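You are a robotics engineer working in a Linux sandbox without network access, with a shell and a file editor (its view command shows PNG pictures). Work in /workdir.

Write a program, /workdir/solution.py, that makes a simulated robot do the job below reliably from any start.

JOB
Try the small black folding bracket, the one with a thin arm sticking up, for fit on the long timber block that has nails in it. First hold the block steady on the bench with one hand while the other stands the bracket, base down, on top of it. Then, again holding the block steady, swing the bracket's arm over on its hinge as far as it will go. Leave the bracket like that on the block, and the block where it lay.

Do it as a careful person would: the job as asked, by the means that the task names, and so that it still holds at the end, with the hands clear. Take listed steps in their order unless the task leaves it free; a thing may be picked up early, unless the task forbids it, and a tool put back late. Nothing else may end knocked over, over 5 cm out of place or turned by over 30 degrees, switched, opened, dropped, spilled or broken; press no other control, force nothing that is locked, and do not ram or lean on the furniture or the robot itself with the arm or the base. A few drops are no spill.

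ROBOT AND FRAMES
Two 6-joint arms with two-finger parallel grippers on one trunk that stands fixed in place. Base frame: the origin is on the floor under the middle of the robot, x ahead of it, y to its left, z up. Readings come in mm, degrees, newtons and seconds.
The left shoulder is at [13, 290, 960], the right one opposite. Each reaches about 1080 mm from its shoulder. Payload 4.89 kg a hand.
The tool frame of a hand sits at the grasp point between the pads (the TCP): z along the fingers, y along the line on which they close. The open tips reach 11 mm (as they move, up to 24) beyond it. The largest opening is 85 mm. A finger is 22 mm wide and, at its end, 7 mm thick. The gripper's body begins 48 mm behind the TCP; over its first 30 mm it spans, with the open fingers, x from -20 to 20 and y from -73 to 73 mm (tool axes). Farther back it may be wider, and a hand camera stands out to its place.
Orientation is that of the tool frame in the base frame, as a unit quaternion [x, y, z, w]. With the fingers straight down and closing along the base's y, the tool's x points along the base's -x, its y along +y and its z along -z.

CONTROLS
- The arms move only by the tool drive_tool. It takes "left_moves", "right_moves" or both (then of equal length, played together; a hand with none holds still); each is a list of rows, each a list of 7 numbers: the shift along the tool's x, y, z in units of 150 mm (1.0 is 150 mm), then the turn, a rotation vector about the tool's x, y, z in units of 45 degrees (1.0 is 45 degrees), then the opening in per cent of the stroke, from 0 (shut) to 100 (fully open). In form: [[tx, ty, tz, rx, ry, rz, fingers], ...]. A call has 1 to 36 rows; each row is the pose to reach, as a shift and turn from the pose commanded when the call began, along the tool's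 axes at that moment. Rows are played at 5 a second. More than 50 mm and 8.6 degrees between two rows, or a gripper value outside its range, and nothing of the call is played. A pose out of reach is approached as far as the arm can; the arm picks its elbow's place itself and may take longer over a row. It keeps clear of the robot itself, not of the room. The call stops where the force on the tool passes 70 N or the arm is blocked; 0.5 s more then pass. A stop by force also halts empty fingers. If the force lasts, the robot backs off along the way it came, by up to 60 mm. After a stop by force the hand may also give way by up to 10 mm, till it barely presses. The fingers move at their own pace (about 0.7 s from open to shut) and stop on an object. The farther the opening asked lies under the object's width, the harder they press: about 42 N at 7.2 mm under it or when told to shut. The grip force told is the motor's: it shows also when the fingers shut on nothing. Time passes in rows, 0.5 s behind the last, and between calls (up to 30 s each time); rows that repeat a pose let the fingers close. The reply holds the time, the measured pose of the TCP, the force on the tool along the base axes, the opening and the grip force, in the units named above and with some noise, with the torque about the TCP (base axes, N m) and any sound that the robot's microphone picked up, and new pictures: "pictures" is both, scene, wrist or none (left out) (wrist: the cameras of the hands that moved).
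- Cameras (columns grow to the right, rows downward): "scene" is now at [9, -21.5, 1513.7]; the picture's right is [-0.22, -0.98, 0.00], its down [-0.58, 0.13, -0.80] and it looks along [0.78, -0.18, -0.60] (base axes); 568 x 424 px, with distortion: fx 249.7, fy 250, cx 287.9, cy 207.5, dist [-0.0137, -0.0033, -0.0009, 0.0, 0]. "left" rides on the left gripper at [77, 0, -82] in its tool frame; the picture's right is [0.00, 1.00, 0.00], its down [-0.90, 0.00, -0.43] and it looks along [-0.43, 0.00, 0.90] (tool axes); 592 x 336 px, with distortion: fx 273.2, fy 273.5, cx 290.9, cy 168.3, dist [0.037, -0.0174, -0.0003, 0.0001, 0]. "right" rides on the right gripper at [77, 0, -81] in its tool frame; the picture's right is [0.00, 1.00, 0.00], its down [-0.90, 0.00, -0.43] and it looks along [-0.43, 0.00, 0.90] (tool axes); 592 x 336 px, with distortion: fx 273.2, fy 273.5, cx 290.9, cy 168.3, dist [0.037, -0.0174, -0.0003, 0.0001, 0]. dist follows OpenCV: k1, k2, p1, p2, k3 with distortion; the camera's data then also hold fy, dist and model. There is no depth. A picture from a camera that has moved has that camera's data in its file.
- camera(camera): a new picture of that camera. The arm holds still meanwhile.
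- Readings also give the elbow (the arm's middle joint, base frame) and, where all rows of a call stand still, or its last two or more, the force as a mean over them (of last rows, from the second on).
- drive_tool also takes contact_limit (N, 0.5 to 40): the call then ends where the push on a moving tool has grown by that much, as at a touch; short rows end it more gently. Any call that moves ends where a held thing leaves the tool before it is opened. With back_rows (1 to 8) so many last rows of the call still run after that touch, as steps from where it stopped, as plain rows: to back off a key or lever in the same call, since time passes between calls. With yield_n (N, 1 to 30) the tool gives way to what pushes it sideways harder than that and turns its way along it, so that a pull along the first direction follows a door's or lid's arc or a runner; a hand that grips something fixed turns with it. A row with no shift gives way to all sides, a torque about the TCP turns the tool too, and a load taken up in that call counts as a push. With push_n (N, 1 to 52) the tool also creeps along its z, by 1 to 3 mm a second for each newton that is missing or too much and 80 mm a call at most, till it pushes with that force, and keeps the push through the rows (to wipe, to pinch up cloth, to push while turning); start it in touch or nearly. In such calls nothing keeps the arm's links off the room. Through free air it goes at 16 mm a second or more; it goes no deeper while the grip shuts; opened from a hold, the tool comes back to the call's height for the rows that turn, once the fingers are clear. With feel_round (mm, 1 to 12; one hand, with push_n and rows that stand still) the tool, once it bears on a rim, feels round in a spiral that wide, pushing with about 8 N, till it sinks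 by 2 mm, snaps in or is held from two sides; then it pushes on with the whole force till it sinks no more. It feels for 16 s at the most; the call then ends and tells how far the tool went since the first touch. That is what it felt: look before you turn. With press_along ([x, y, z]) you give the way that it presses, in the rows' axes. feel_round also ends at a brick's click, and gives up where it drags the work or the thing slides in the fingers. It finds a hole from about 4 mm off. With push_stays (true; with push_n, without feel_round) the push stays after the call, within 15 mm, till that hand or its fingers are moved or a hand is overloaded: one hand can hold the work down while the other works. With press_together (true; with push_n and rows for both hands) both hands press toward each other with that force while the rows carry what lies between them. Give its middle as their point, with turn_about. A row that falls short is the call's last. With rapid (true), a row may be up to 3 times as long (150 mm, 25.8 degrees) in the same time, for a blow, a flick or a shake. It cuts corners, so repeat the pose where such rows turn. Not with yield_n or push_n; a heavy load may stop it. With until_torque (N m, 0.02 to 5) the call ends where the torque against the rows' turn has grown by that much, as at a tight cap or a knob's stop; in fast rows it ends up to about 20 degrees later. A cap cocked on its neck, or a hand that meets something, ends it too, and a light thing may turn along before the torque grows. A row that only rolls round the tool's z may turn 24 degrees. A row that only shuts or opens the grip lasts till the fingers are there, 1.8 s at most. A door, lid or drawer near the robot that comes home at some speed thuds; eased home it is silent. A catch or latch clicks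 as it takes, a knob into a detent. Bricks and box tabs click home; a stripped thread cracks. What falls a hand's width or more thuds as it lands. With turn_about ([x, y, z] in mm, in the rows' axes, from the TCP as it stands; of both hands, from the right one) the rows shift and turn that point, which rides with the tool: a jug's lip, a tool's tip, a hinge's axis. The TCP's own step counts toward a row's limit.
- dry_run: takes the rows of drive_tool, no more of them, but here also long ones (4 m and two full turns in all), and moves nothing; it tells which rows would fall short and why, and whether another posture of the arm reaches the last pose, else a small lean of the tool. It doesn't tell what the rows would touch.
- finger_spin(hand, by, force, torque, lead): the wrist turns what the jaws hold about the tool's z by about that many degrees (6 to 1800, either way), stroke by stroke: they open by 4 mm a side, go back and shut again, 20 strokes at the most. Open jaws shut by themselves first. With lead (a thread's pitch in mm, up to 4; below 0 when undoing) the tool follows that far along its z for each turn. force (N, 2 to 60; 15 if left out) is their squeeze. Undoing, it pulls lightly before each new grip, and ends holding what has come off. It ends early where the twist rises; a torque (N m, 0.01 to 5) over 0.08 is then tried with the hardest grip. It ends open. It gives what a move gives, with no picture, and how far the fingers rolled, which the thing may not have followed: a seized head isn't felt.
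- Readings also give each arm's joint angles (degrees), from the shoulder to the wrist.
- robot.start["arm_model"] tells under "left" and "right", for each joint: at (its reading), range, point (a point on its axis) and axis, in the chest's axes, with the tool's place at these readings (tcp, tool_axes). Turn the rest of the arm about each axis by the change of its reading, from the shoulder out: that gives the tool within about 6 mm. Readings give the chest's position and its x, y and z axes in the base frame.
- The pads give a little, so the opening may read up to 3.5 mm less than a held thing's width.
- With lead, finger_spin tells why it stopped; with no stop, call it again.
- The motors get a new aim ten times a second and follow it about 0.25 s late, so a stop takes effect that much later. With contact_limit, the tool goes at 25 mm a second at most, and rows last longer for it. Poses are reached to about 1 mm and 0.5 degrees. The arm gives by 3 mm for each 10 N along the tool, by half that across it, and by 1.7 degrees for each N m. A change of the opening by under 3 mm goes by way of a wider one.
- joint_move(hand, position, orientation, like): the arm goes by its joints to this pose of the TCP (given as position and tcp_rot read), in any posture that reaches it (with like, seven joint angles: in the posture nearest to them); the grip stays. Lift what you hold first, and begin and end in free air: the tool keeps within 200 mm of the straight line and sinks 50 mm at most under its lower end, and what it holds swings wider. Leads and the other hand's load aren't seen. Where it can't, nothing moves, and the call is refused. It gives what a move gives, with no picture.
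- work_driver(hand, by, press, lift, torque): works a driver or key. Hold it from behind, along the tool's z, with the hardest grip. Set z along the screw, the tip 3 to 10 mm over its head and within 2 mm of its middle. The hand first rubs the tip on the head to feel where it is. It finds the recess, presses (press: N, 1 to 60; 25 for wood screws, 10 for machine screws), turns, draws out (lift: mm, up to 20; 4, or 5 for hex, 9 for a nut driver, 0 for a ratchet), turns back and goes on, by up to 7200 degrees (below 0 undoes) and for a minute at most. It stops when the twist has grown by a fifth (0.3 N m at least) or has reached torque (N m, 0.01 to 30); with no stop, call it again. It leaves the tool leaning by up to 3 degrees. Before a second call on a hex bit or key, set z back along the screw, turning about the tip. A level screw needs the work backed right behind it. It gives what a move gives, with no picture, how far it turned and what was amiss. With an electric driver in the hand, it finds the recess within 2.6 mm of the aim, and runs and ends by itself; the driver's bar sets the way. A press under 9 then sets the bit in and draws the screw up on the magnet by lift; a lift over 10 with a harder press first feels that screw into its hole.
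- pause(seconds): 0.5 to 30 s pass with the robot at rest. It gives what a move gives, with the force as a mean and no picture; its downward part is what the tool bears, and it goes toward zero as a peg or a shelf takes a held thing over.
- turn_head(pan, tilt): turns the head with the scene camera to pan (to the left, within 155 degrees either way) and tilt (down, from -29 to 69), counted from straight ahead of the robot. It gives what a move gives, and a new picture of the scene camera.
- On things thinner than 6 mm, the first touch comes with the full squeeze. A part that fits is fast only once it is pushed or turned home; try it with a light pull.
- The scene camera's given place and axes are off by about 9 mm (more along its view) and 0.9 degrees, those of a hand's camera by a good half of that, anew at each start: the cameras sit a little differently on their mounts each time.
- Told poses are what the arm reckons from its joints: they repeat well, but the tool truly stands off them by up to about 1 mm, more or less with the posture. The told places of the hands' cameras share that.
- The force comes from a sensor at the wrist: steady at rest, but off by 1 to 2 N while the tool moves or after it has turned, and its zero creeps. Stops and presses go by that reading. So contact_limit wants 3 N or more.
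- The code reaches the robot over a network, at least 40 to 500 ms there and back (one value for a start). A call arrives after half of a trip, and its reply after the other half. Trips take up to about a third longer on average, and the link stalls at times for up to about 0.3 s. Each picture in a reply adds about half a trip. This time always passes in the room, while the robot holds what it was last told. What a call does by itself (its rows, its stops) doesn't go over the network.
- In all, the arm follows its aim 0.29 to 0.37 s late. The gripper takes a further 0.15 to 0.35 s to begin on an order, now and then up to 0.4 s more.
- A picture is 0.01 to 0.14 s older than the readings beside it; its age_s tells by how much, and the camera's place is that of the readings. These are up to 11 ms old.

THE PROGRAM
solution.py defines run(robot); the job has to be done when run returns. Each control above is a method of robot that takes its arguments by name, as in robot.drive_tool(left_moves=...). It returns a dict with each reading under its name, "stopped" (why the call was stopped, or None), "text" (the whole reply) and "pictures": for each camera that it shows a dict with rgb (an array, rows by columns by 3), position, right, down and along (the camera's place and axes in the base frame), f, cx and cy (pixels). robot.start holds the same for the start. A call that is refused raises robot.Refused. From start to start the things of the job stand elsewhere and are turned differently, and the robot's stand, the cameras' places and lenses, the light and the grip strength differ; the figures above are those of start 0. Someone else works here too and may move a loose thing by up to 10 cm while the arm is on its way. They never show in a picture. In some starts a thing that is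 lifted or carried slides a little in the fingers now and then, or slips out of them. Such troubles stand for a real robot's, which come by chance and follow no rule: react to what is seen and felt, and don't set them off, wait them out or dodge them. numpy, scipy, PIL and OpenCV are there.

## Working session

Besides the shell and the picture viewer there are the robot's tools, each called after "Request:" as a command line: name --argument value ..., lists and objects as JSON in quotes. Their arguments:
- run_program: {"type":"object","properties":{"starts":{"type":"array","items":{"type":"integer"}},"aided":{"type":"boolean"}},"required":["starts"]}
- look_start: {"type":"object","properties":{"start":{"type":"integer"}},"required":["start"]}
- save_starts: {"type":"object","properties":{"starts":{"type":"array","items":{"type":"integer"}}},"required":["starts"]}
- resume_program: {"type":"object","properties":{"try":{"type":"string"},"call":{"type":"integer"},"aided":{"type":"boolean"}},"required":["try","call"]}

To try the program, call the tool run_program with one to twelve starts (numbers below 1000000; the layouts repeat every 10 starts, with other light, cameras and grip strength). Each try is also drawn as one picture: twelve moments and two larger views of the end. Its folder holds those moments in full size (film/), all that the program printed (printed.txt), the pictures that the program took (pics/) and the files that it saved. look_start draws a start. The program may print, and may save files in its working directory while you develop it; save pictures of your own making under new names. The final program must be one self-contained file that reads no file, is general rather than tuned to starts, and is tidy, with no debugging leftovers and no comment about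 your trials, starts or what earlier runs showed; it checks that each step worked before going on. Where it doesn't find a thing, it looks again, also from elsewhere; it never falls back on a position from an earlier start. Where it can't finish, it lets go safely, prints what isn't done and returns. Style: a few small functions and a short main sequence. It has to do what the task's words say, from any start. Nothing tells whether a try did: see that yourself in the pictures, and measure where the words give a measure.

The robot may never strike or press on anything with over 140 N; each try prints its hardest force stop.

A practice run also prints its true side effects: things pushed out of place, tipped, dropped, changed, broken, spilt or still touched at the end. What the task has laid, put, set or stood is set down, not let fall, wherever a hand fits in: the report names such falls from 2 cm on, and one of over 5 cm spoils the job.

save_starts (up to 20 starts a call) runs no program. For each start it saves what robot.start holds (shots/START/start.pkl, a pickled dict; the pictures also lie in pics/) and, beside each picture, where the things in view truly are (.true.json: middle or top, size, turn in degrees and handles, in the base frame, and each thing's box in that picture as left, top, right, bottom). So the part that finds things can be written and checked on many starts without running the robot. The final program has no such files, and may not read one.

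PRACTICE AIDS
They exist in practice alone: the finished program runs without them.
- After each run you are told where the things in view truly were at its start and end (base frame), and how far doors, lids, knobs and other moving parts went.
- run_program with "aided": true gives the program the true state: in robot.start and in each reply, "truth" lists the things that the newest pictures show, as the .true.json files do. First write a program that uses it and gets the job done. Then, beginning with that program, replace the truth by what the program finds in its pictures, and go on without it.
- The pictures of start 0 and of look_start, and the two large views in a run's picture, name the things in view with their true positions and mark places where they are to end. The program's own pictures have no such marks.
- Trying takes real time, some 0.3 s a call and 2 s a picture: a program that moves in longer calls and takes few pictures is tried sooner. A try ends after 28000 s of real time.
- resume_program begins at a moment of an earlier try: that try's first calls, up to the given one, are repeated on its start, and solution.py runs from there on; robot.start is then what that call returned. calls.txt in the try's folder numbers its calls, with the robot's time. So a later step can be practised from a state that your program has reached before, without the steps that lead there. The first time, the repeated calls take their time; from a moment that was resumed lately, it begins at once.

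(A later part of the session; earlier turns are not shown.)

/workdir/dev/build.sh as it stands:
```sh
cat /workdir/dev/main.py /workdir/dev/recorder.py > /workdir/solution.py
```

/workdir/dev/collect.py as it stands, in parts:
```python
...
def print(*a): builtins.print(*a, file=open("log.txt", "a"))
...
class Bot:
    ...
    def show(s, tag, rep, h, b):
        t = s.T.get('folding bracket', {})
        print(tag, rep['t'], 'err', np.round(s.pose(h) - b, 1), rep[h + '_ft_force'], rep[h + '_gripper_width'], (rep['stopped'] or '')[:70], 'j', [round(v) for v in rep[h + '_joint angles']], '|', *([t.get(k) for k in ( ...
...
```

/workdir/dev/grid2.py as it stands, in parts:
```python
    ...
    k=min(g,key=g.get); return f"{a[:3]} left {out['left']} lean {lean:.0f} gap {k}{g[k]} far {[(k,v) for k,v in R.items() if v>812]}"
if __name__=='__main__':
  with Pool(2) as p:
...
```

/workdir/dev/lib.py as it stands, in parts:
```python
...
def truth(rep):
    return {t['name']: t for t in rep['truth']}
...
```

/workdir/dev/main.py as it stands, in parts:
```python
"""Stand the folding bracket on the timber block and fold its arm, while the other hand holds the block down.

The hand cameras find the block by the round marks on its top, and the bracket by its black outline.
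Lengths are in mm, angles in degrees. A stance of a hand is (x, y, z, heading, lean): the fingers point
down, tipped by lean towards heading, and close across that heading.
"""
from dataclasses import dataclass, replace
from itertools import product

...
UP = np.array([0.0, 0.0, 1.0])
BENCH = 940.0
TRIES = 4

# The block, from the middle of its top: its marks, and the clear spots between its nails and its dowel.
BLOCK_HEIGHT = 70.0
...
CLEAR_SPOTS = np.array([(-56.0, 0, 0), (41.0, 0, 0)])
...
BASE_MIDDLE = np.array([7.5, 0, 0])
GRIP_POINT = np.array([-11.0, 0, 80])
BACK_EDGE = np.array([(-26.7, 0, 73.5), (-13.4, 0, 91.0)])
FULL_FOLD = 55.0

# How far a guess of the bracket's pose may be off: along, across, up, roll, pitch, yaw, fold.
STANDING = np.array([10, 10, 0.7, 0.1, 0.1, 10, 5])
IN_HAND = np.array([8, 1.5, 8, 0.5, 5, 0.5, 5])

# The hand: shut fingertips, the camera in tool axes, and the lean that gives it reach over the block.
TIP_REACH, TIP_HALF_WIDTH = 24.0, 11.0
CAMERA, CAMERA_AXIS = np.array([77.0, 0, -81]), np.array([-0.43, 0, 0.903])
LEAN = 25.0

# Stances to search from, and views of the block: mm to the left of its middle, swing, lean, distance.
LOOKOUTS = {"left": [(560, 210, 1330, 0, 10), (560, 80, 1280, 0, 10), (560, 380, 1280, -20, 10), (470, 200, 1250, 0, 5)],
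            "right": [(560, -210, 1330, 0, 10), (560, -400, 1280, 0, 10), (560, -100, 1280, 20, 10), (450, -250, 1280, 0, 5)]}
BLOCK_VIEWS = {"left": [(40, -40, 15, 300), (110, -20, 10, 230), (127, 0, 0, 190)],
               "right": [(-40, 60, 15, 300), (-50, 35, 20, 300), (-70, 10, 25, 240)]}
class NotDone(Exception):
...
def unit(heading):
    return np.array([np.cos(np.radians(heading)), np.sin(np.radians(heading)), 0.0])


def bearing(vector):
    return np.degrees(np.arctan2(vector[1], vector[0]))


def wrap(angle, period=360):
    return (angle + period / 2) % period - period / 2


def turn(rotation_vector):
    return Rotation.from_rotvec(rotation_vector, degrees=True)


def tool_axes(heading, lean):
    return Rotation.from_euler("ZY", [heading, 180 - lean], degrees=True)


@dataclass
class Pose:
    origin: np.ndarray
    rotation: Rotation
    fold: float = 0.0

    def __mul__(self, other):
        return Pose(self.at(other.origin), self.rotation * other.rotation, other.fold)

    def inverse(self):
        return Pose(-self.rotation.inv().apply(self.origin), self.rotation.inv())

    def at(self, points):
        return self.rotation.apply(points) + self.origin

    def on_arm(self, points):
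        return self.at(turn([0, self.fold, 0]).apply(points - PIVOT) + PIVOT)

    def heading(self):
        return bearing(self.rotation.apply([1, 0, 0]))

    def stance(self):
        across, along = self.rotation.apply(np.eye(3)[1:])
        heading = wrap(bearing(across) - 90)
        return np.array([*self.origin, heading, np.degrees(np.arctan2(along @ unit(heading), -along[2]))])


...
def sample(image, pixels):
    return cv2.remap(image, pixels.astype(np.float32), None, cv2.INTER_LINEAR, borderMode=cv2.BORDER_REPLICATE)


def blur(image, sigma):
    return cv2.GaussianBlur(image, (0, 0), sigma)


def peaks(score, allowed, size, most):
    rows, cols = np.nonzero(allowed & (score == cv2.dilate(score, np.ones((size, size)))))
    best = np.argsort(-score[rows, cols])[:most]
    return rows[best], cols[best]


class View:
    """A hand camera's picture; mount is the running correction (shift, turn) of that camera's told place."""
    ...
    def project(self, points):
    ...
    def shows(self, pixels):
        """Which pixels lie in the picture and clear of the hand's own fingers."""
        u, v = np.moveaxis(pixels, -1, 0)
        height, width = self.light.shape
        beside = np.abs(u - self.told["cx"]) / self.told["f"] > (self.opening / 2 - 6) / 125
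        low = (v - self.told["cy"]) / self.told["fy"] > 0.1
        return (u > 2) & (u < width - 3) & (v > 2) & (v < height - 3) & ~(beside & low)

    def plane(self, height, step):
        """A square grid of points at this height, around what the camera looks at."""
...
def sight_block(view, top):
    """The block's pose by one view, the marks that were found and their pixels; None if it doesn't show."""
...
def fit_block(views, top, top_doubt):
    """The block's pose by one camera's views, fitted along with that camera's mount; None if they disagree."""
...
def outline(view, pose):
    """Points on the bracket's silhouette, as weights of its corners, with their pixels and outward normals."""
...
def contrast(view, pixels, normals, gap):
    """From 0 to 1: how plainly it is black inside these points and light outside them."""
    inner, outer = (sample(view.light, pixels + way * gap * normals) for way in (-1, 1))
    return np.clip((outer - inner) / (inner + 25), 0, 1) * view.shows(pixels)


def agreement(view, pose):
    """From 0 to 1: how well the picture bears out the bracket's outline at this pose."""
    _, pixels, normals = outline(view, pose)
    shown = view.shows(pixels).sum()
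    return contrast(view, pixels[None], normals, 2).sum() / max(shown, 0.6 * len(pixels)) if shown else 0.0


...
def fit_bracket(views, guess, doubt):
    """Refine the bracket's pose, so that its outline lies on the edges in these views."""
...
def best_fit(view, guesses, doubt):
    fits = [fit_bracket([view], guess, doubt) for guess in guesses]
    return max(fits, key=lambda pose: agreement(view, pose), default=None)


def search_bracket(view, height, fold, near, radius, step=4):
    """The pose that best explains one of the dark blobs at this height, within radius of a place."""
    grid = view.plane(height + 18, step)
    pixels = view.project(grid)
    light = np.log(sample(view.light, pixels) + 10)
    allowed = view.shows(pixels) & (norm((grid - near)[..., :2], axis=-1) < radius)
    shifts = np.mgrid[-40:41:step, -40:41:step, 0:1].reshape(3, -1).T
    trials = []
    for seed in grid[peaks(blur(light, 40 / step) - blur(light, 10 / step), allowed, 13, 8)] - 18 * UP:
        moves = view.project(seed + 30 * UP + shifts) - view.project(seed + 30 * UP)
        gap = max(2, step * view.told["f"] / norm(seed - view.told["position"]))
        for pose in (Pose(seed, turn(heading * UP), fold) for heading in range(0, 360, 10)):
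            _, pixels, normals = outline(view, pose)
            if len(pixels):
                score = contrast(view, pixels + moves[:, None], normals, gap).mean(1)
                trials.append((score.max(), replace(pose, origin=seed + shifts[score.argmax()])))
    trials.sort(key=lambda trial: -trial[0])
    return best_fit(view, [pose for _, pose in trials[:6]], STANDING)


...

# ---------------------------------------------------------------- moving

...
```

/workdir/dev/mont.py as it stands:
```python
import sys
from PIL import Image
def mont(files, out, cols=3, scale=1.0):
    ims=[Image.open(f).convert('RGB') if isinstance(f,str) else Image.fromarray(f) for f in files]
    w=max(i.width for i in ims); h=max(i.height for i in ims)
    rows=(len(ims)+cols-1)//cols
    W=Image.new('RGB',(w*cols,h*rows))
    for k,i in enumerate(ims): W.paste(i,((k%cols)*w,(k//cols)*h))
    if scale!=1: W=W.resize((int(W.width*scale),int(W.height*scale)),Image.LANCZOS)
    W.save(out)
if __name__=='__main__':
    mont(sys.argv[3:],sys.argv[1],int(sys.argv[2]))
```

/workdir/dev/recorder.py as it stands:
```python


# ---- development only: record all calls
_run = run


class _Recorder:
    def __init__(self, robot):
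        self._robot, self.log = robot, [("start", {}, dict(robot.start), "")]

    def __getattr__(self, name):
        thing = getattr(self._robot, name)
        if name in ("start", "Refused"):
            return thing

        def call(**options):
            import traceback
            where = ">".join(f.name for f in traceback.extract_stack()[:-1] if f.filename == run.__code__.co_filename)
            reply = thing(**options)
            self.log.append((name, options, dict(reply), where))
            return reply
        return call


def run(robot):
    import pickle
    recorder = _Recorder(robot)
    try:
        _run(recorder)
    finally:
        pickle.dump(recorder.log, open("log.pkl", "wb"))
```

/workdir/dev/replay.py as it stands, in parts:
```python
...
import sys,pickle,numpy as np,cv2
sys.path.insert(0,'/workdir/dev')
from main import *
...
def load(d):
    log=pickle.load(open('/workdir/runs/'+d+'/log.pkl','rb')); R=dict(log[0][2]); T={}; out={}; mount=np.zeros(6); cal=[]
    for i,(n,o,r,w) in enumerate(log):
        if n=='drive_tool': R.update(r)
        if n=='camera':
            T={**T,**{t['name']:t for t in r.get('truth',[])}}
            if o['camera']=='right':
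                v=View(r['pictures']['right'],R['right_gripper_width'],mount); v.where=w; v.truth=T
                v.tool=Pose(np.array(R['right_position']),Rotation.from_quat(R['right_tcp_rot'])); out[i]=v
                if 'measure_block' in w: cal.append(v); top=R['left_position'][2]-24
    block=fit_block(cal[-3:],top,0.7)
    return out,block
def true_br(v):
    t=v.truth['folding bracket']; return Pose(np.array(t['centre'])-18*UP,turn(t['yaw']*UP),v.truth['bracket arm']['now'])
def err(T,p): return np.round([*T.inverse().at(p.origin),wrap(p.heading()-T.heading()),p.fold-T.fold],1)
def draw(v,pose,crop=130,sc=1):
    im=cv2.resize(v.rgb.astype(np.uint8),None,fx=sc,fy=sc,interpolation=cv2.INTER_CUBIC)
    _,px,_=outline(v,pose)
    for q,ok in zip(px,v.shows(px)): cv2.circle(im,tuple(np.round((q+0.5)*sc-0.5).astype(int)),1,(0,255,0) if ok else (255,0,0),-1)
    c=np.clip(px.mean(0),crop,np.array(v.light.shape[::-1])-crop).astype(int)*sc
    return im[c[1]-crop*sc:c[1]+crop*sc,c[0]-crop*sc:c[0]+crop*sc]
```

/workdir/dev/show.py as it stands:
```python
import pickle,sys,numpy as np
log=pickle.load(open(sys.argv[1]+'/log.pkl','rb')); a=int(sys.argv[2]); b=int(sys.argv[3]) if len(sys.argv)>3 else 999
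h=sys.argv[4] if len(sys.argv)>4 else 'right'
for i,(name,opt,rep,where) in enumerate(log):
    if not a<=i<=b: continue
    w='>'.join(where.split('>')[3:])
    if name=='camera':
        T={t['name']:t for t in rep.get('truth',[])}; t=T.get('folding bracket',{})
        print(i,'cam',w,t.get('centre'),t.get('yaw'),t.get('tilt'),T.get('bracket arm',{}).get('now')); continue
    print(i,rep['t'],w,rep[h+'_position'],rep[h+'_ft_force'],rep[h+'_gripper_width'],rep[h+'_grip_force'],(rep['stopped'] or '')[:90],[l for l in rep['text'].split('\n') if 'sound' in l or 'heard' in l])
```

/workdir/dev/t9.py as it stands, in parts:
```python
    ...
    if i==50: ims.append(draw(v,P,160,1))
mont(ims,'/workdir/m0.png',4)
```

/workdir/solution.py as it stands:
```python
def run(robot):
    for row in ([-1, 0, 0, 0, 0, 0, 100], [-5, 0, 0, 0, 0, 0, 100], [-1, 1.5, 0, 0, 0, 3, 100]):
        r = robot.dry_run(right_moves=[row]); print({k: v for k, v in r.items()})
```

```bash
cd /workdir && cp dev/main.py dev/main_v1.py && python - <<'E'
s=open('dev/main.py').read()
def rep(a,b,n=1):
    global s
    assert s.count(a)==n,(a,s.count(a))
    s=s.replace(a,b)
rep('''Lengths are in mm, angles in degrees. A stance of a hand is (x, y, z, heading, lean): the fingers point
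down, tipped by lean towards heading, and close across that heading.
''','''Lengths are in mm, angles in degrees. A hand at a heading and a lean has its fingers pointing down, tipped
by lean towards the heading, and closing across the heading.
''')
rep('TRIES = 4\n','TRIES = 4\nPICKS = 20\n')
rep('''GRIP_POINT = np.array([-11.0, 0, 80])
''','''GRIP_POINT = np.array([-11.0, 0, 80])
ARM_AXIS = np.array([0.46, 0, 0.888])
''')
rep('''# The hand: shut fingertips, the camera in tool axes, and the lean that gives it reach over the block.''','''# The hand: its shut fingertips, and its camera in tool axes.''')
rep('LEAN = 25.0\n','')
rep('''# Stances to search from, and views of the block: mm to the left of its middle, swing, lean, distance.
LOOKOUTS = {"left": [(560, 210, 1330, 0, 10), (560, 80, 1280, 0, 10), (560, 380, 1280, -20, 10), (470, 200, 1250, 0, 5)],
            "right": [(560, -210, 1330, 0, 10), (560, -400, 1280, 0, 10), (560, -100, 1280, 20, 10), (450, -250, 1280, 0, 5)]}
''','''# Where to search from (place, heading, lean), and views of the block (mm left of its middle, swing, lean, distance).
LOOKOUTS = {"left": [((560, 210, 1330), 0, 10), ((560, 80, 1280), 0, 10),
                     ((560, 380, 1280), -20, 10), ((470, 200, 1250), 0, 5)],
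            "right": [((560, -210, 1330), 0, 10), ((700, -100, 1280), 60, 5), ((560, -400, 1280), 0, 10),
                      ((560, -80, 1280), 30, 10), ((450, -250, 1280), 0, 5)]}
''')
rep('''def tool_axes(heading, lean):
    return Rotation.from_euler("ZY", [heading, 180 - lean], degrees=True)
''','''def tool_axes(heading, lean, roll=0):
    return Rotation.from_euler("ZXY", [heading, roll, 180 - lean], degrees=True)
''')
rep('''class Pose:
    origin''','''class Pose:
    """Where a hand, the block or the bracket is; fold is the angle of the bracket's hinge."""

    origin''')
rep('''    def stance(self):
        across, along = self.rotation.apply(np.eye(3)[1:])
        heading = wrap(bearing(across) - 90)
        return np.array([*self.origin, heading, np.degrees(np.arctan2(along @ unit(heading), -along[2]))])
''','''    def upright(self):
        return self.rotation.apply(UP)[2] > 0.7

    def shifted(self, offset):
        return replace(self, origin=self.origin + offset)

    def at_height(self, height):
        return self.shifted((height - self.origin[2]) * UP)

    def stance(self):
        """For a hand: its x, y, z, heading, lean and roll."""
        heading, roll, pitch = self.rotation.as_euler("ZXY", degrees=True)
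        return np.array([*self.origin, heading, wrap(180 - pitch), roll])


def aim(place, heading, lean, reach=0):
    """The pose of a hand at this heading and lean, with the place so far ahead of its grasp point."""
    axes = tool_axes(heading, lean)
    return Pose(place - axes.apply(reach * UP), axes)


def path(start, goal, step):
    """Poses of a hand on the straight way to the goal, at most step apart."""
    start, goal = start.stance(), goal.stance()
    count = int(max(norm((goal - start)[:3]) / step, norm((goal - start)[3:]) / 7)) + 1
    return [Pose(stance[:3], tool_axes(*stance[3:])) for stance in np.linspace(start, goal, count + 1)[1:]]
''')
a=s.index('def search_bracket'); b=s.index('# ---------------------------------------------------------------- moving')
s=s[:a]+'''def resting(roll, fold):
    """The bracket on its base (roll 0) or on a side (roll 90 either way), with its bulk over the origin."""
    return Pose(np.array([0, roll / 3, 16 * bool(roll)]), turn([roll, 0, 0]), fold)


def search_bracket(view, shape, height, near, radius, step=4):
    """The pose in which this resting shape best explains a dark blob at this height, within radius of a place."""
    grid = view.plane(height + 18, step)
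    pixels = view.project(grid)
    light = np.log(sample(view.light, pixels) + 10)
    allowed = view.shows(pixels) & (norm((grid - near)[..., :2], axis=-1) < radius)
    shifts = np.mgrid[-40:41:step, -40:41:step, 0:1].reshape(3, -1).T
    trials = []
    for seed in grid[peaks(blur(light, 40 / step) - blur(light, 10 / step), allowed, 13, 8)] - 18 * UP:
        moves = view.project(seed + 30 * UP + shifts) - view.project(seed + 30 * UP)
        gap = max(2, step * view.told["f"] / norm(seed - view.told["position"]))
        for pose in (Pose(seed, turn(heading * UP)) * shape for heading in range(0, 360, 10)):
            _, pixels, normals = outline(view, pose)
            if len(pixels):
                score = contrast(view, pixels + moves[:, None], normals, gap).mean(1)
                trials.append((score.max(), pose.shifted(shifts[score.argmax()])))
    trials.sort(key=lambda trial: -trial[0])
    return best_fit(view, [pose for _, pose in trials[:6]], RESTING)


def sight_bracket(view, block, near, radius, least=0.75):
    """The bracket's pose, on the bench or on the block, within radius of a place; None if it doesn't show."""
    best, top = None, block.origin[2]
    surfaces = (top - BLOCK_HEIGHT, near, radius), (top, block.origin, 160)
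    for fold, roll, surface in product((0, 15, 30, 50), (0, 90, -90), surfaces):
        pose = search_bracket(view, resting(roll, fold), *surface)
        if pose and agreement(view, pose) > least:
            best, least = pose, agreement(view, pose)
        if least > 0.9:
            break
    return best


# ---------------------------------------------------------------- moving

class Hand:
    """One arm with its gripper and camera; readings is shared by both hands and kept up to date."""

    def __init__(self, robot, side, readings):
        self.robot, self.side, self.readings = robot, side, readings
        self.shoulder = np.array([13, 290 if side == "left" else -290, 960])
        self.opening, self.mount, self.held = 100, np.zeros(6), None

    def read(self, name):
        return np.array(self.readings[f"{self.side}_{name}"])

    def tool(self):
        return Pose(self.read("position"), Rotation.from_quat(self.read("tcp_rot")))

    def holds(self):
        return self.opening == 0 and self.read("gripper_width") > 4

    def nearest_heading(self, place, heading, period):
        """Of the headings that differ from this one by periods, the one in which the arm best reaches a place."""
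        outward = bearing(place - self.shoulder)
        return outward + wrap(heading - outward, period)

    def rows(self, poses):
        steps = [self.tool().inverse() * pose for pose in poses]
        rows = [[*step.origin / 150, *step.rotation.as_rotvec(degrees=True) / 45, self.opening] for step in steps]
        return {f"{self.side}_moves": np.array(rows).tolist()}

    def reaches(self, *poses):
        """Whether the arm reaches these poses with a little to spare."""
        farther = [pose.shifted(15 * unit(bearing(pose.origin - self.shoulder))) for pose in poses]
        return "fall short" not in self.robot.dry_run(**self.rows(farther))["text"]

    def follow(self, poses, **options):
        """Drive through the poses; returns why it was stopped, if it was."""
        self.readings.update(self.robot.drive_tool(**self.rows(poses), **options))
        return self.readings["stopped"]

    def move(self, goal, step=40, **options):
        """Drive straight to a pose, in rows of at most step; returns why it was stopped, if it was."""
        for _ in range(TRIES):
            poses = path(self.tool(), goal, step)
            stopped = self.follow(poses[:24], **options)
            if stopped or len(poses) <= 24:
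                break
        return stopped

    def shift(self, offset, **options):
        return self.move(self.tool().shifted(offset), **options)

    def grip(self, opening):
        self.opening = opening
        self.follow([self.tool()] * 4)

    def view(self):
        picture = self.robot.camera(camera=self.side)["pictures"][self.side]
        return View(picture, self.read("gripper_width"), self.mount)

    def look_from(self, pose):
        self.opening = 100
        self.move(pose)
        return self.view()

    def look_at(self, place, heading, lean, distance):
        axes = tool_axes(heading, lean)
        return self.look_from(Pose(place - axes.apply(CAMERA + distance * CAMERA_AXIS), axes))


# ---------------------------------------------------------------- holding the block

def facing(block):
    """The heading that looks squarely at the block's long side from the robot."""
    return wrap(block.heading() - 90, 180)


def find_block(hand):
    for lookout in LOOKOUTS[hand.side]:
        if sighting := sight_block(hand.look_from(aim(*lookout)), BENCH + BLOCK_HEIGHT):
            return sighting[0]
    return None


def measure_block(hand, block, top, top_doubt):
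    """Look at the block from several sides; this also corrects the mount of the hand's camera."""
    ahead = facing(block)
    views = [hand.look_at(block.origin + left * unit(ahead + 90), ahead + swing, lean, distance)
             for left, swing, lean, distance in BLOCK_VIEWS[hand.side]]
    return fit_block(views, top, top_doubt)


def press_pose(block):
    """The shut fingertips on the block's left end, in front of the nails, leaning away from the other hand."""
    heading, lean = facing(block) - 60, 20
    place = block.origin + turn(facing(block) * UP).apply([-20, 127, 0])
    return aim(place - tool_axes(heading, lean).apply([TIP_HALF_WIDTH, 0, 0]), heading, lean, TIP_REACH)


def press(hand):
    """Press straight down with a push that stays; tells whether the hand then bears on something."""
    down = hand.tool().rotation.inv().apply(-UP).tolist()
    hand.follow([hand.tool()] * 10, push_n=15, press_along=down, push_stays=True)
    return hand.read("ft_force")[2] > 8


def press_on_block(hand, block):
    """Bring the shut fingertips down on the block and press; returns the height of its top, or None."""
    hand.opening = 0
    hand.move(press_pose(block).shifted(60 * UP))
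    touched = hand.shift(-70 * UP, step=4, contact_limit=5)
    higher = (hand.tool().origin - press_pose(block).origin)[2]
    return block.origin[2] + higher if touched and abs(higher) < 7 and press(hand) else None


def hold_block(left, right):
    """Hold the block down with the left hand; returns the block's pose as the right hand sees it."""
    for _ in range(TRIES):
        right.move(aim(*LOOKOUTS["right"][0]))
        block = find_block(left)
        block = block and measure_block(left, block, BENCH + BLOCK_HEIGHT, 4)
        top = block and press_on_block(left, block)
        block = top and measure_block(right, block, top, 0.7)
        if block and norm(left.tool().origin - press_pose(block).origin) < 15:
            return block
        print("The block is not where it was expected; looking again.")
        withdraw(left, right)
    raise NotDone("the block could not be found and held, so the bracket is neither on it nor folded")


def keep_holding(left):
    if left.read("ft_force")[2] < 8 and not press(left):
        raise NotDone("the hold on the block was lost before the bracket was on it and folded")


# ---------------------------------------------------------------- finding and handling the bracket

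def inspect_bracket(hand, block, guess):
    """Look closely where the bracket should be, and around there; returns its pose, or None, and the view."""
    middle = guess.at(30 * UP)
    view = hand.look_at(middle, hand.nearest_heading(middle, guess.heading() + 45, 90), 20, 300)
    there = fit_bracket([view], guess, RESTING)
    score = agreement(view, there)
    elsewhere = score < 0.85 and sight_bracket(view, block, middle, 200, max(score + 0.03, 0.75))
    return elsewhere or (there if score > 0.55 else None), view


def find_bracket(hand, block, guess=None):
    """Look at the guess, if any, then search the bench and the block; returns the bracket's pose and a close view."""
    sightings = (sight_bracket(hand.look_from(aim(*lookout)), block, hand.shoulder, 1000)
                 for lookout in LOOKOUTS[hand.side])
    for guess in filter(None, chain([guess], sightings)):
        bracket, view = inspect_bracket(hand, block, guess)
        if bracket:
            return bracket, view
    raise NotDone("the bracket is not to be seen, so it is neither on the block nor folded")


def grasp_pose(hand, bracket, lean):
    """A standing bracket is taken by the faces of its arm, a lying one by the arm's edges, leaning in from its tip."""
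    place = bracket.on_arm(GRIP_POINT)
    if bracket.upright():
        place[2] = max(place[2], bracket.origin[2] + 57)
        return aim(place, hand.nearest_heading(place, bracket.heading(), 180), lean, 5)
    tipward = bearing(bracket.on_arm(GRIP_POINT + ARM_AXIS) - place)
    heading = hand.nearest_heading(place - 300 * UP, tipward, 180)
    return aim(place, heading, lean if abs(wrap(heading - tipward)) > 90 else -lean, 14)


def let_go(hand):
    hand.grip(60)
    hand.shift(hand.tool().rotation.apply(-75 * UP))


def pick(hand, bracket, side_view, lean):
    """Take the bracket by its arm, looking on the way that it is still there; tells whether it is held."""
    grasp = grasp_pose(hand, bracket, lean)
    hand.opening = 60
    hand.move(grasp.shifted(grasp.rotation.apply(-75 * UP)))
    view = hand.view()
    closer = fit_bracket([side_view, view], bracket, RESTING)
    if agreement(view, closer) < 0.5:
        return False
    blocked = hand.move(closer * bracket.inverse() * grasp, step=10, contact_limit=6)
    if not blocked and agreement(hand.view(), closer) > 0.4:
        hand.grip(0)
        hand.held = hand.tool().inverse() * closer
    if not hand.holds():
        let_go(hand)
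    return hand.holds()


def set_down(hand):
    """Lower what the hand holds until it bears, and let go."""
    if hand.holds():
        hand.shift(-260 * UP, step=4, contact_limit=5)
    let_go(hand)


def pick_up_fallen(hand, bracket, view, block, home):
    """Lay a fallen bracket at home with its arm to the right or, if it lies so, turn it onto its base there.

    Returns where it should be now.
    """
    tipward = bearing(bracket.on_arm(GRIP_POINT + ARM_AXIS) - bracket.on_arm(GRIP_POINT))
    ready = norm((bracket.origin - home)[:2]) < 50 and abs(wrap(tipward + 90)) < 30
    leans = [45] if ready else [lean for lean in (0, -25, 25, -45, 45) if hand.reaches(grasp_pose(hand, bracket, lean))]
    if not leans:
        raise NotDone("the bracket lies out of reach, so it is neither on the block nor folded")
    if not pick(hand, bracket, view, leans[0]):
        return bracket
    if ready:
        fingers = bearing(hand.held.rotation.inv().apply(UP))
        goal = Pose(home, turn(-fingers * UP), bracket.fold)
    else:
        goal = Pose(home + 16 * UP, turn((-90 - tipward) * UP) * bracket.rotation, bracket.fold)
    height = home[2] + (50 if ready else BLOCK_HEIGHT + 70)
    for pose in (bracket, goal):
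        if hand.holds():
            hand.move(pose.at_height(height) * hand.held.inverse(), step=25)
    set_down(hand)
    return goal


# ---------------------------------------------------------------- standing the bracket on the block

def place_on_block(hand, block, bracket):
    """The pose for the bracket: across the nearer clear spot at 45 degrees, where all of its base bears."""
    spot = min(block.at(CLEAR_SPOTS), key=lambda place: place[1])
    swing = facing(block) + 45 - hand.nearest_heading(bracket.origin, bracket.heading(), 180)
    rotation = turn((bracket.heading() + swing) * UP)
    return Pose(spot - rotation.apply(BASE_MIDDLE), rotation)


def carrying_lean(hand, bracket, place):
    """The least lean with which the arm reaches both the bracket and its place."""
    for lean in range(25, 56, 10):
        grasp = grasp_pose(hand, bracket, lean)
        ends = [pose.at_height(place.origin[2] + 60) * bracket.inverse() * grasp for pose in (bracket, place)]
        if hand.reaches(grasp, *ends):
            break
    return lean


def bring(hand, pose, step, **options):
    """Bring the held bracket to a pose, making up for slides in the fingers; tells whether it was stopped."""
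    for _ in range(3):
        stopped = hand.move(pose * hand.held.inverse(), step, **options)
        if not hand.holds():
            return True
        expected = hand.tool() * hand.held
        seen = best_fit(hand.view(), [expected.shifted(-slide * UP) for slide in range(0, 49, 12)], IN_HAND)
        hand.held = hand.tool().inverse() * seen
        if stopped or norm(seen.origin - pose.origin) < 5:
            break
    return bool(stopped)


def carry(hand, place):
    """Carry the bracket over its place, lower it until it bears, and let go; tells whether it was so set down."""
    top = place.origin[2]
    for pose in (hand.tool() * hand.held, place):
        if hand.holds():
            bring(hand, pose.at_height(top + 60), 25)
    for height, step in [(12, 5)] + [(-15, 2)] * TRIES:
        touched = hand.holds() and bring(hand, place.at_height(top + height), step, contact_limit=5)
        if touched and (hand.tool() * hand.held).origin[2] < top + 7:
            break
    kept = hand.holds()
    if not kept:
        print("The bracket slipped out of the fingers.")
    let_go(hand)
    return kept


def stands_on_block(bracket, block):
    along, across, height = block.inverse().at(bracket.at(BASE_MIDDLE))
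    return bracket.upright() and abs(along) < 110 and abs(across) < 18 and abs(height) < 4


def stand_bracket(left, right, block):
    """Stand the bracket on the block, taking it up again after any mishap; returns its pose there."""
    bracket, view = find_bracket(right, block)
    home = np.array([min(bracket.origin[0], 720), min(bracket.origin[1], block.origin[1] - 330), block.origin[2] - BLOCK_HEIGHT])
    for _ in range(PICKS):
        keep_holding(left)
        placed = False
        if bracket.upright():
            place = place_on_block(right, block, bracket)
            if pick(right, bracket, view, carrying_lean(right, bracket, place)):
                placed = carry(right, place)
                bracket = replace(place, fold=right.held.fold) if placed else None
            else:
                print("The bracket was not gripped; looking again.")
        else:
            print("The bracket lies on its side.")
            bracket = pick_up_fallen(right, bracket, view, block, home)
        bracket, view = find_bracket(right, block, bracket)
        if placed and stands_on_block(bracket, block):
            return bracket
    raise NotDone("the bracket does not stand on the block and is not folded")


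# ---------------------------------------------------------------- folding the arm

def push_pose(bracket, heading, lean, fold):
    """The pose in which the lower edge of the shut fingertips meets the arm's back at this fold."""
    low, high = replace(bracket, fold=fold).on_arm(BACK_EDGE)
    across = tool_axes(heading, lean).apply([1, 0, 0])
    across *= np.sign(across @ (high - low))
    back = np.cross(high - low, bracket.rotation.apply([0, 1, 0]))
    tip = high - TIP_HALF_WIDTH * across if across @ back < 0 else low + TIP_HALF_WIDTH * across
    return aim(tip, heading, lean, TIP_REACH)


def push_arm_over(hand, bracket):
    """Push the arm round its hinge with the shut fingertips; tells whether its stop was felt at the end of the arc."""
    heading = hand.nearest_heading(bracket.origin, bracket.heading(), 180)
    for lean in range(25, 56, 10):
        start, *arc = (push_pose(bracket, heading, lean, fold) for fold in np.linspace(-8, FULL_FOLD - 3, 21))
        above = start.shifted(50 * UP - 10 * unit(bracket.heading()))
        if hand.reaches(above, start, arc[-1]):
            break
    hand.opening = 0
    hand.move(above)
    hand.move(start, step=20)
    felt = hand.follow(arc + [arc[-1].shifted(-down * UP) for down in np.arange(1.5, 13, 1.5)], contact_limit=8)
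    short = hand.tool().origin - push_pose(bracket, heading, lean, FULL_FOLD).origin
    print("short", short.round(1))
    hand.shift(80 * UP)
    return bool(felt) and norm(short) < 8


def fold_arm(left, right, bracket, block):
    """Fold the arm to its stop; tells whether the bracket is then seen so on the block."""
    for _ in range(TRIES):
        keep_holding(left)
        felt = push_arm_over(right, bracket)
        bracket, _ = find_bracket(right, block, replace(bracket, fold=FULL_FOLD if felt else bracket.fold))
        if not stands_on_block(bracket, block):
            break
        if felt and bracket.fold > FULL_FOLD - 5:
            return True
        print("The arm is not at its stop yet; pushing again.")
    return False


def withdraw(left, right):
    """Set down whatever is still held, and take both hands clear, the one that holds the block last."""
    if right.holds():
        set_down(right)
    right.shift(max(0, BENCH + 240 - right.tool().origin[2]) * UP)
    right.move(aim(*LOOKOUTS["right"][0]))
    left.shift(max(0, BENCH + 240 - left.tool().origin[2]) * UP)


def run(robot):
    readings = dict(robot.start)
    left, right = Hand(robot, "left", readings), Hand(robot, "right", readings)
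    try:
        block = hold_block(left, right)
        for _ in range(2):
            bracket = stand_bracket(left, right, block)
            if fold_arm(left, right, bracket, block):
                break
        else:
            raise NotDone("the bracket is not seen on the block with its arm folded all the way")
    except (NotDone, robot.Refused) as reason:
        print("Not done:", reason)
    withdraw(left, right)
'''
s=s.replace('STANDING','RESTING').replace('from itertools import product','from itertools import chain, product')
open('dev/main.py','w').write(s)
E
sh dev/build.sh; python -c "import solution"; cat > dev/evalsight.py <<'E'
import sys,time; sys.path.insert(0,'/workdir/dev')
from replay import *
import main
from multiprocessing import Pool
def one(a):
    d,i=a; V,block=load(d); v=V[i]; t=v.truth['folding bracket']; out=[]; top=block.origin[2]; t0=time.time()
    near,rad=(np.array([13,-290,960.]),1000) if 'inspect' not in v.where else (np.array(t['centre'])+[40,40,0],200)
    for fold,roll,su in product((0,15,30,50),(0,90,-90),((top-70,near,rad),(top,block.origin,160))):
        p=search_bracket(v,resting(roll,fold),*su)
        if p: out.append((round(agreement(v,p),2),roll,round(su[0]),round(p.fold),round(norm(p.at(18*UP)[:2]-t['centre'][:2])),round(wrap(p.heading()-t['yaw']))))
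    out.sort(reverse=True); seen=set(); o=[]
    for x in out:
        if x[1:3] not in seen: seen.add(x[1:3]); o.append(x)
    return f"{d} {i} tilt{t['tilt']} z{t['centre'][2]:.0f} f{v.truth['bracket arm']['now']} {time.time()-t0:.0f}s "+' '.join(str(tuple(map(float,x))).replace('.0,',',').replace('.0)',')').replace(' ','') for x in o[:3])
if __name__=='__main__':
    jobs=[(a.split(':')[0],int(i)) for a in sys.argv[1:] for i in a.split(':')[1].split(',')]
    with Pool(4) as p:
        for r in p.imap(one,jobs): print(r,flush=True)
E
nproc; OMP_NUM_THREADS=1 python dev/evalsight.py 012_start104:20,46,50 012_start106:20,22 012_start116:20
```

```text
2
012_start104 20 tilt0 z958 f0.0 49s (0.84,0,940,2,3,0) (0.64,90,940,45,4,-1) (0.59,-90,940,45,11,-14)
012_start104 46 tilt90 z956 f10.2 51s (0.94,90,940,11,3,0) (0.76,0,940,21,1,-1) (0.71,-90,940,50,277,-79)
012_start104 50 tilt90 z956 f10.2 44s (0.94,90,940,11,2,0) (0.68,0,940,58,2,0) (0.59,-90,940,60,5,12)
012_start106 20 tilt0 z958 f0.0 55s (0.97,0,939,0,1,0) (0.8,90,939,60,2,0) (0.74,-90,939,61,4,8)
012_start106 22 tilt0 z958 f0.0 22s (0.99,0,939,0,2,0) (0.78,90,939,-12,6,0) (0.65,-90,939,61,7,13)
012_start116 20 tilt0 z958 f0.0 28s (0.96,0,940,0,1,0) (0.79,90,940,60,1,-1) (0.75,-90,940,61,5,9)
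```

Request:
run_program --starts '[106,114]' --aided true

```text
start 106: the program ran to its end; ended at 151 s after 51 calls; force stops 0; side effects: none; picture: runs/014_start106/film.png
truly, at the start (base frame, mm): timber block middle [666.0, 222.0, 975.0], turned -65.0 degrees; folding bracket middle [633.0, -78.0, 958.0], turned 131.0 degrees; bracket arm middle [648.0, -94.0, 995.0], turned to 0.0 degrees (shut 0.0, open 55.0); started nail middle [623.0, 312.0, 1017.0], slid to 0.0 (shut 0.0, open 28.0); beech dowel middle [662.0, 231.0, 1010.0], slid to 0.0 (shut 0.0, open 25.0); broad plastic scraper middle [826.0, 247.0, 942.0], turned -87.0 degrees
truly, at the end (base frame, mm): timber block middle [666.0, 222.0, 975.0], turned -65.0 degrees; folding bracket middle [686.0, 194.0, 1028.0], turned -109.0 degrees; bracket arm middle [686.0, 195.0, 1035.0], turned to 55.0 degrees (shut 0.0, open 55.0); started nail middle [623.0, 312.0, 1017.0], slid to 0.0 (shut 0.0, open 28.0); beech dowel middle [662.0, 231.0, 1010.0], slid to 0.0 (shut 0.0, open 25.0); rusty nail middle [705.0, 141.0, 998.0], slid to 0.0 (shut 0.0, open 30.0); broad plastic scraper middle [826.0, 247.0, 942.0], turned -87.0 degrees; orange flat screwdriver middle [830.0, 48.0, 953.0], turned -86.0 degrees; shaft handwheel middle [950.0, 97.0, 1019.0], turned to -0.0 degrees (shut 0.0, open 360.0)
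truly, parts that move: bracket arm turns from 0 (shut) to 55 (open) degrees: 0 at the start, 0 to 55 on the way, 55 at the end; started nail slides from 0 (shut) to 28 (open) mm: 0 at the start, 0 to 0 on the way, 0 at the end; beech dowel slides from 0 (shut) to 25 (open) mm: 0 at the start, 0 to 0 on the way, 0 at the end; rusty nail slides from 0 (shut) to 30 (open) mm: 0 at the start, 0 to 0 on the way, 0 at the end; socket cap screw turns from 0 (shut) to 360 (open) degrees: 0 at the start, 0 to 0 on the way, 0 at the end; shaft handwheel turns from 0 (shut) to 360 (open) degrees: -0 at the start, -0 to -0 on the way, -0 at the end; gearbox cover slides from -1 (shut) to 1 (open) mm: 0 at the start, 0 to 0 on the way, 0 at the end; hex cover bolt turns from 0 (shut) to 180 (open) degrees: 0 at the start, 0 to 0 on the way, 0 at the end
short [ 0.6  0.9 -0. ]

start 114: the program ran to its end; ended at 123 s after 50 calls; force stops 0; side effects: none; picture: runs/014_start114/film.png
truly, at the start (base frame, mm): timber block middle [712.0, 244.0, 975.0], turned -81.0 degrees; folding bracket middle [781.0, -189.0, 958.0], turned 37.0 degrees; bracket arm middle [763.0, -202.0, 995.0], turned to 0.0 degrees (shut 0.0, open 55.0); black combination spanner middle [876.0, -184.0, 942.0], turned -84.0 degrees
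truly, at the end (base frame, mm): timber block middle [712.0, 244.0, 975.0], turned -81.0 degrees; folding bracket middle [714.0, 197.0, 1028.0], turned 54.0 degrees; bracket arm middle [713.0, 197.0, 1035.0], turned to 55.0 degrees (shut 0.0, open 55.0); started nail middle [697.0, 343.0, 1017.0], slid to 0.0 (shut 0.0, open 28.0); beech dowel middle [711.0, 254.0, 1010.0], slid to 0.0 (shut 0.0, open 25.0); broad plastic scraper middle [876.0, 247.0, 942.0], turned -87.0 degrees; orange flat screwdriver middle [880.0, 48.0, 953.0], turned -86.0 degrees; microfibre cloth middle [1003.0, 497.0, 943.0], its own corners [[838.0, 666.0, 944.0], [835.0, 343.0, 943.0], [1158.0, 334.0, 944.0], [1161.0, 658.0, 943.0]], 100% lying open; shaft handwheel middle [1000.0, 97.0, 1019.0], turned to -0.0 degrees (shut 0.0, open 360.0)
truly, parts that move: bracket arm turns from 0 (shut) to 55 (open) degrees: 0 at the start, 0 to 55 on the way, 55 at the end; beech dowel slides from 0 (shut) to 25 (open) mm: 0 at the start, 0 to 0 on the way, 0 at the end; rusty nail slides from 0 (shut) to 30 (open) mm: 0 at the start, 0 to 0 on the way, 0 at the end; started nail slides from 0 (shut) to 28 (open) mm: 0 at the start, 0 to 0 on the way, 0 at the end; shaft handwheel turns from 0 (shut) to 360 (open) degrees: -0 at the start, -0 to -0 on the way, -0 at the end; hex cover bolt turns from 0 (shut) to 180 (open) degrees: 0 at the start, 0 to 0 on the way, 0 at the end; socket cap screw turns from 0 (shut) to 360 (open) degrees: 0 at the start, 0 to 0 on the way, 0 at the end; gearbox cover slides from -1 (shut) to 1 (open) mm: 0 at the start, 0 to 0 on the way, 0 at the end
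short [-0.9 -0.9 -1.1]
```

View /workdir/runs/014_start106/film.png

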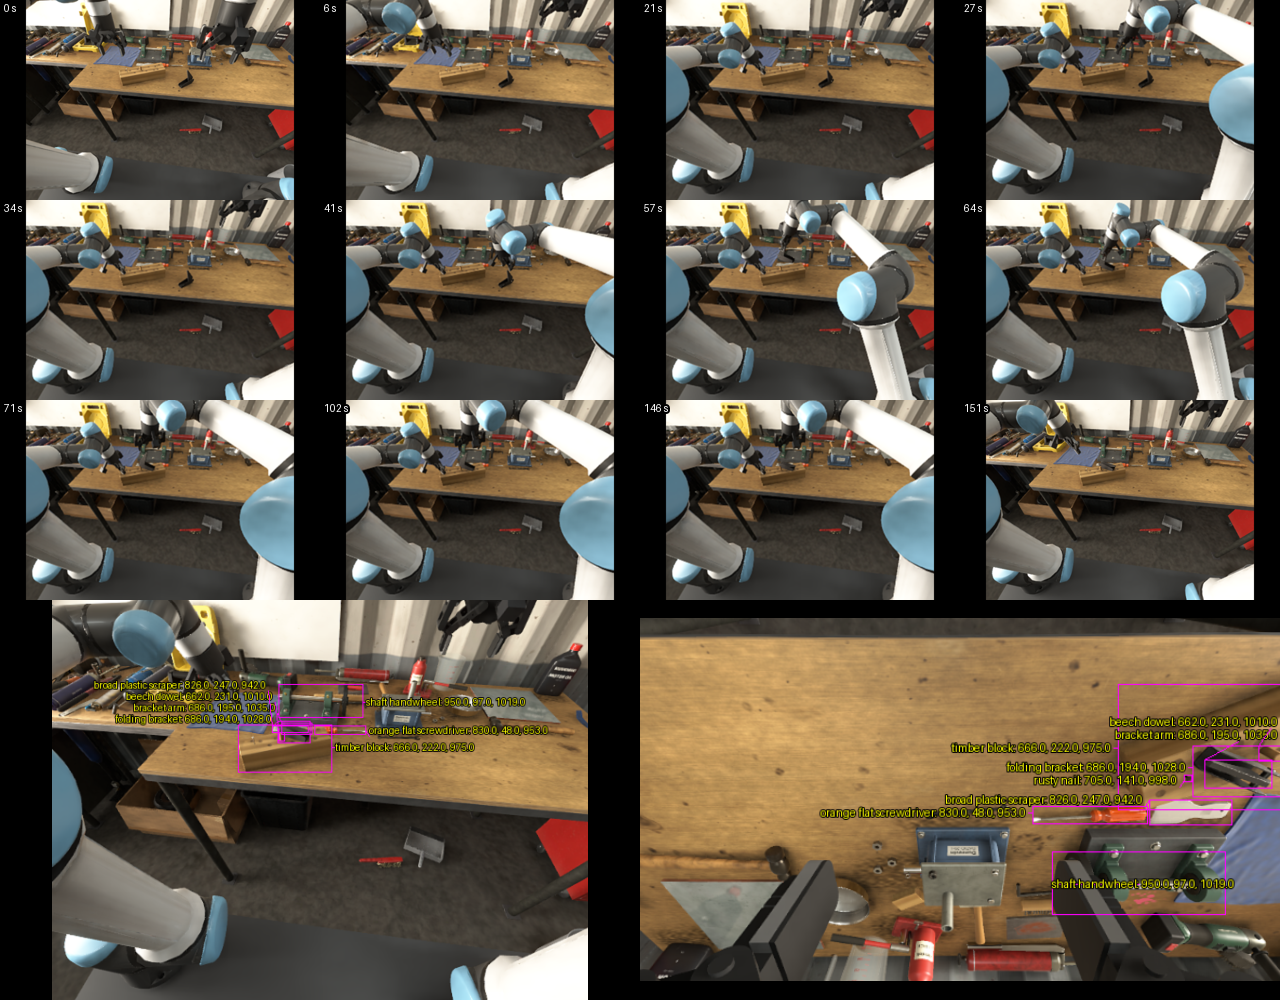

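```bash
cd /workdir && sed -i "s/top=R\['left_position'\]\[2\]-24/top=1010.0/" dev/replay.py && python dev/show.py runs/014_start106 10 13 left; python dev/show.py runs/014_start106 44 60 left 2>&1 | grep -v cam | tail -4; cat > dev/insp.py <<'E'
import sys; sys.path.insert(0,'/workdir/dev')
from replay import *
ims=[]
for d in sys.argv[1:]:
    V,b=load(d); o=[]
    for i,v in V.items():
        if 'inspect' in v.where or 'find_bracket' in v.where:
            if 'folding bracket' not in v.truth or v.truth['folding bracket']['tilt']>5: continue
            T=true_br(v); p=fit_bracket([v],T,RESTING); o.append(f"{i}:{agreement(v,p):.2f}{err(T,p).tolist()}".replace(' ','')); ims.append(draw(v,p,90,2))
    print(d,*o)
mont(ims,'/workdir/m0.png',4)
E
python dev/insp.py 014_start106 014_start114
```

```text
10 14.0 press_on_block>move>follow [595.8, 326.7, 1098.3] [-1.3, -0.5, -0.6] 0.0 27.3  []
11 18.5 press_on_block>shift>move>follow [596.0, 327.1, 1035.9] [0.0, 0.0, 0.2] 0.0 23.7 stopped in row 18 (left hand): the force on the tool changed by as much as was asked; the  []
12 21.4 press_on_block>press>follow [595.9, 327.1, 1035.8] [-2.9, -0.8, 14.2] 0.0 24.0  []
13 24.9 measure_block>look_at>look_from>move>follow [595.9, 327.1, 1035.8] [-2.3, -0.7, 15.0] 0.0 24.1  []
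47 116.5 find_bracket>inspect_bracket>look_at>look_from>move>follow [596.1, 327.2, 1035.8] [1.5, -0.7, 13.9] 0.0 24.0  []
49 146.2 shift>move>follow [596.0, 327.2, 1035.8] [0.2, 0.5, 13.8] 0.0 24.2  []
50 149.1 move>follow [596.1, 327.3, 1035.8] [-2.4, -0.5, 15.2] 0.0 23.3  []
51 150.8 shift>move>follow [596.7, 326.9, 1172.8] [0.5, -0.5, -0.8] 0.0 27.8  []
014_start106 20:0.97[-1.7,-0.0,-0.2,-0.0,0.3] 22:0.96[-2.8,-1.1,-0.2,-0.0,0.4] 40:0.73[1.0,1.7,-0.2,-0.0,0.0] 48:0.84[0.9,1.6,-0.0,-0.0,0.2]
014_start114 20:0.91[0.4,0.0,-0.1,-0.3,0.0] 22:0.83[1.1,0.4,-0.0,-0.3,-0.1] 40:0.80[1.9,-0.4,-0.1,-0.7,0.1] 47:0.95[2.0,0.2,-0.1,-1.2,0.5]
```

View /workdir/m0.png

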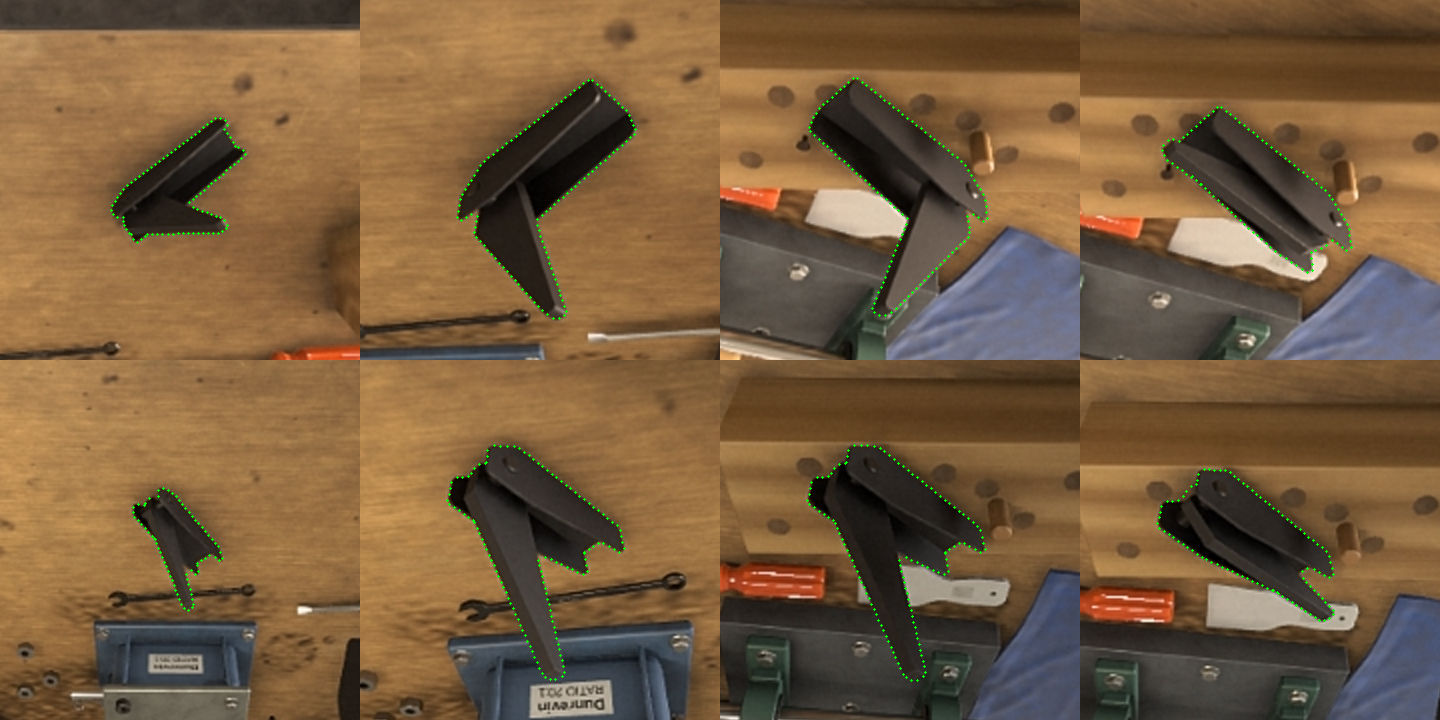

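```bash
cd /workdir && cat > dev/tipper.py <<'E'


# ---- development only: lay the bracket on its side first
_stand_bracket = stand_bracket


def stand_bracket(left, right, block):
    rng = np.random.default_rng(int(abs(right.robot.start["right_position"][0] * 10)) + SEED)
    bracket, view = find_bracket(right, block)
    if bracket.upright() and pick(right, bracket, view, 10):
        share = rng.uniform(0, 1)
        place = bracket.origin * share + (1 - share) * (block.origin - 270 * unit(facing(block) + 90))
        place[2] = bracket.origin[2] + 35
        swing = rng.uniform(-60, 90) - right.tool().stance()[3]
        goal = Pose(place, turn((bracket.heading() + swing) * UP) * turn([rng.choice([-42, 42]), 0, 0]))
        right.shift(35 * UP)
        right.move(goal * right.held.inverse())
        set_down(right)
    return _stand_bracket(left, right, block)
E
cat > dev/build.sh <<'E'
# usage: build.sh [harness [seed]]
cd /workdir; cat dev/main.py > solution.py
if [ -n "$1" ]; then echo "SEED = ${2:-0}" >> solution.py; cat dev/$1.py >> solution.py; fi
cat dev/recorder.py >> solution.py
E
sh dev/build.sh tipper 0; cat > dev/story.py <<'E'
import pickle,sys,glob,numpy as np
for d in sorted(sum((glob.glob('/workdir/runs/'+p) for p in sys.argv[1:]),[])):
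    log=pickle.load(open(d+'/log.pkl','rb')); o=[]; last=None
    for i,(n,opt,r,w) in enumerate(log):
        f=[x for x in w.split('>') if x in('pick_up_fallen','pick','carry','bring','set_down','inspect_bracket','find_bracket','push_arm_over','hold_block','withdraw')]
        tag='/'.join(x.replace('pick_up_fallen','FALL').replace('_bracket','') for x in f)
        if n=='camera' and 'hold_block' not in w:
            T={t['name']:t for t in r.get('truth',[])}; t=T.get('folding bracket')
            now=t and f"{[round(v) for v in t['centre']]}y{t['yaw']:.0f} t{t['tilt']} f{T.get('bracket arm',{}).get('now')}".replace(', ',',')
            if now!=last: o.append(f"{i} {tag} {now}")
            last=now
        if n=='drive_tool' and 'hold_block' not in w:
            s=r['stopped'] or ''
            if s and 'set_down' not in w and 'bring' not in w and 'push_arm' not in w or 'left the' in s or 'blocked' in s: o.append(f"{i} {tag} STOP {s[15:70]}")
            if 'short' in r['text']: o.append(f"{i} {tag} SHORT")
            if w.endswith('pick>grip>follow'): o.append(f"{i} grip {r['right_gripper_width']}")
    print(d.split('/')[-1],' | '.join(o))
E
```

```text
(no output)
```

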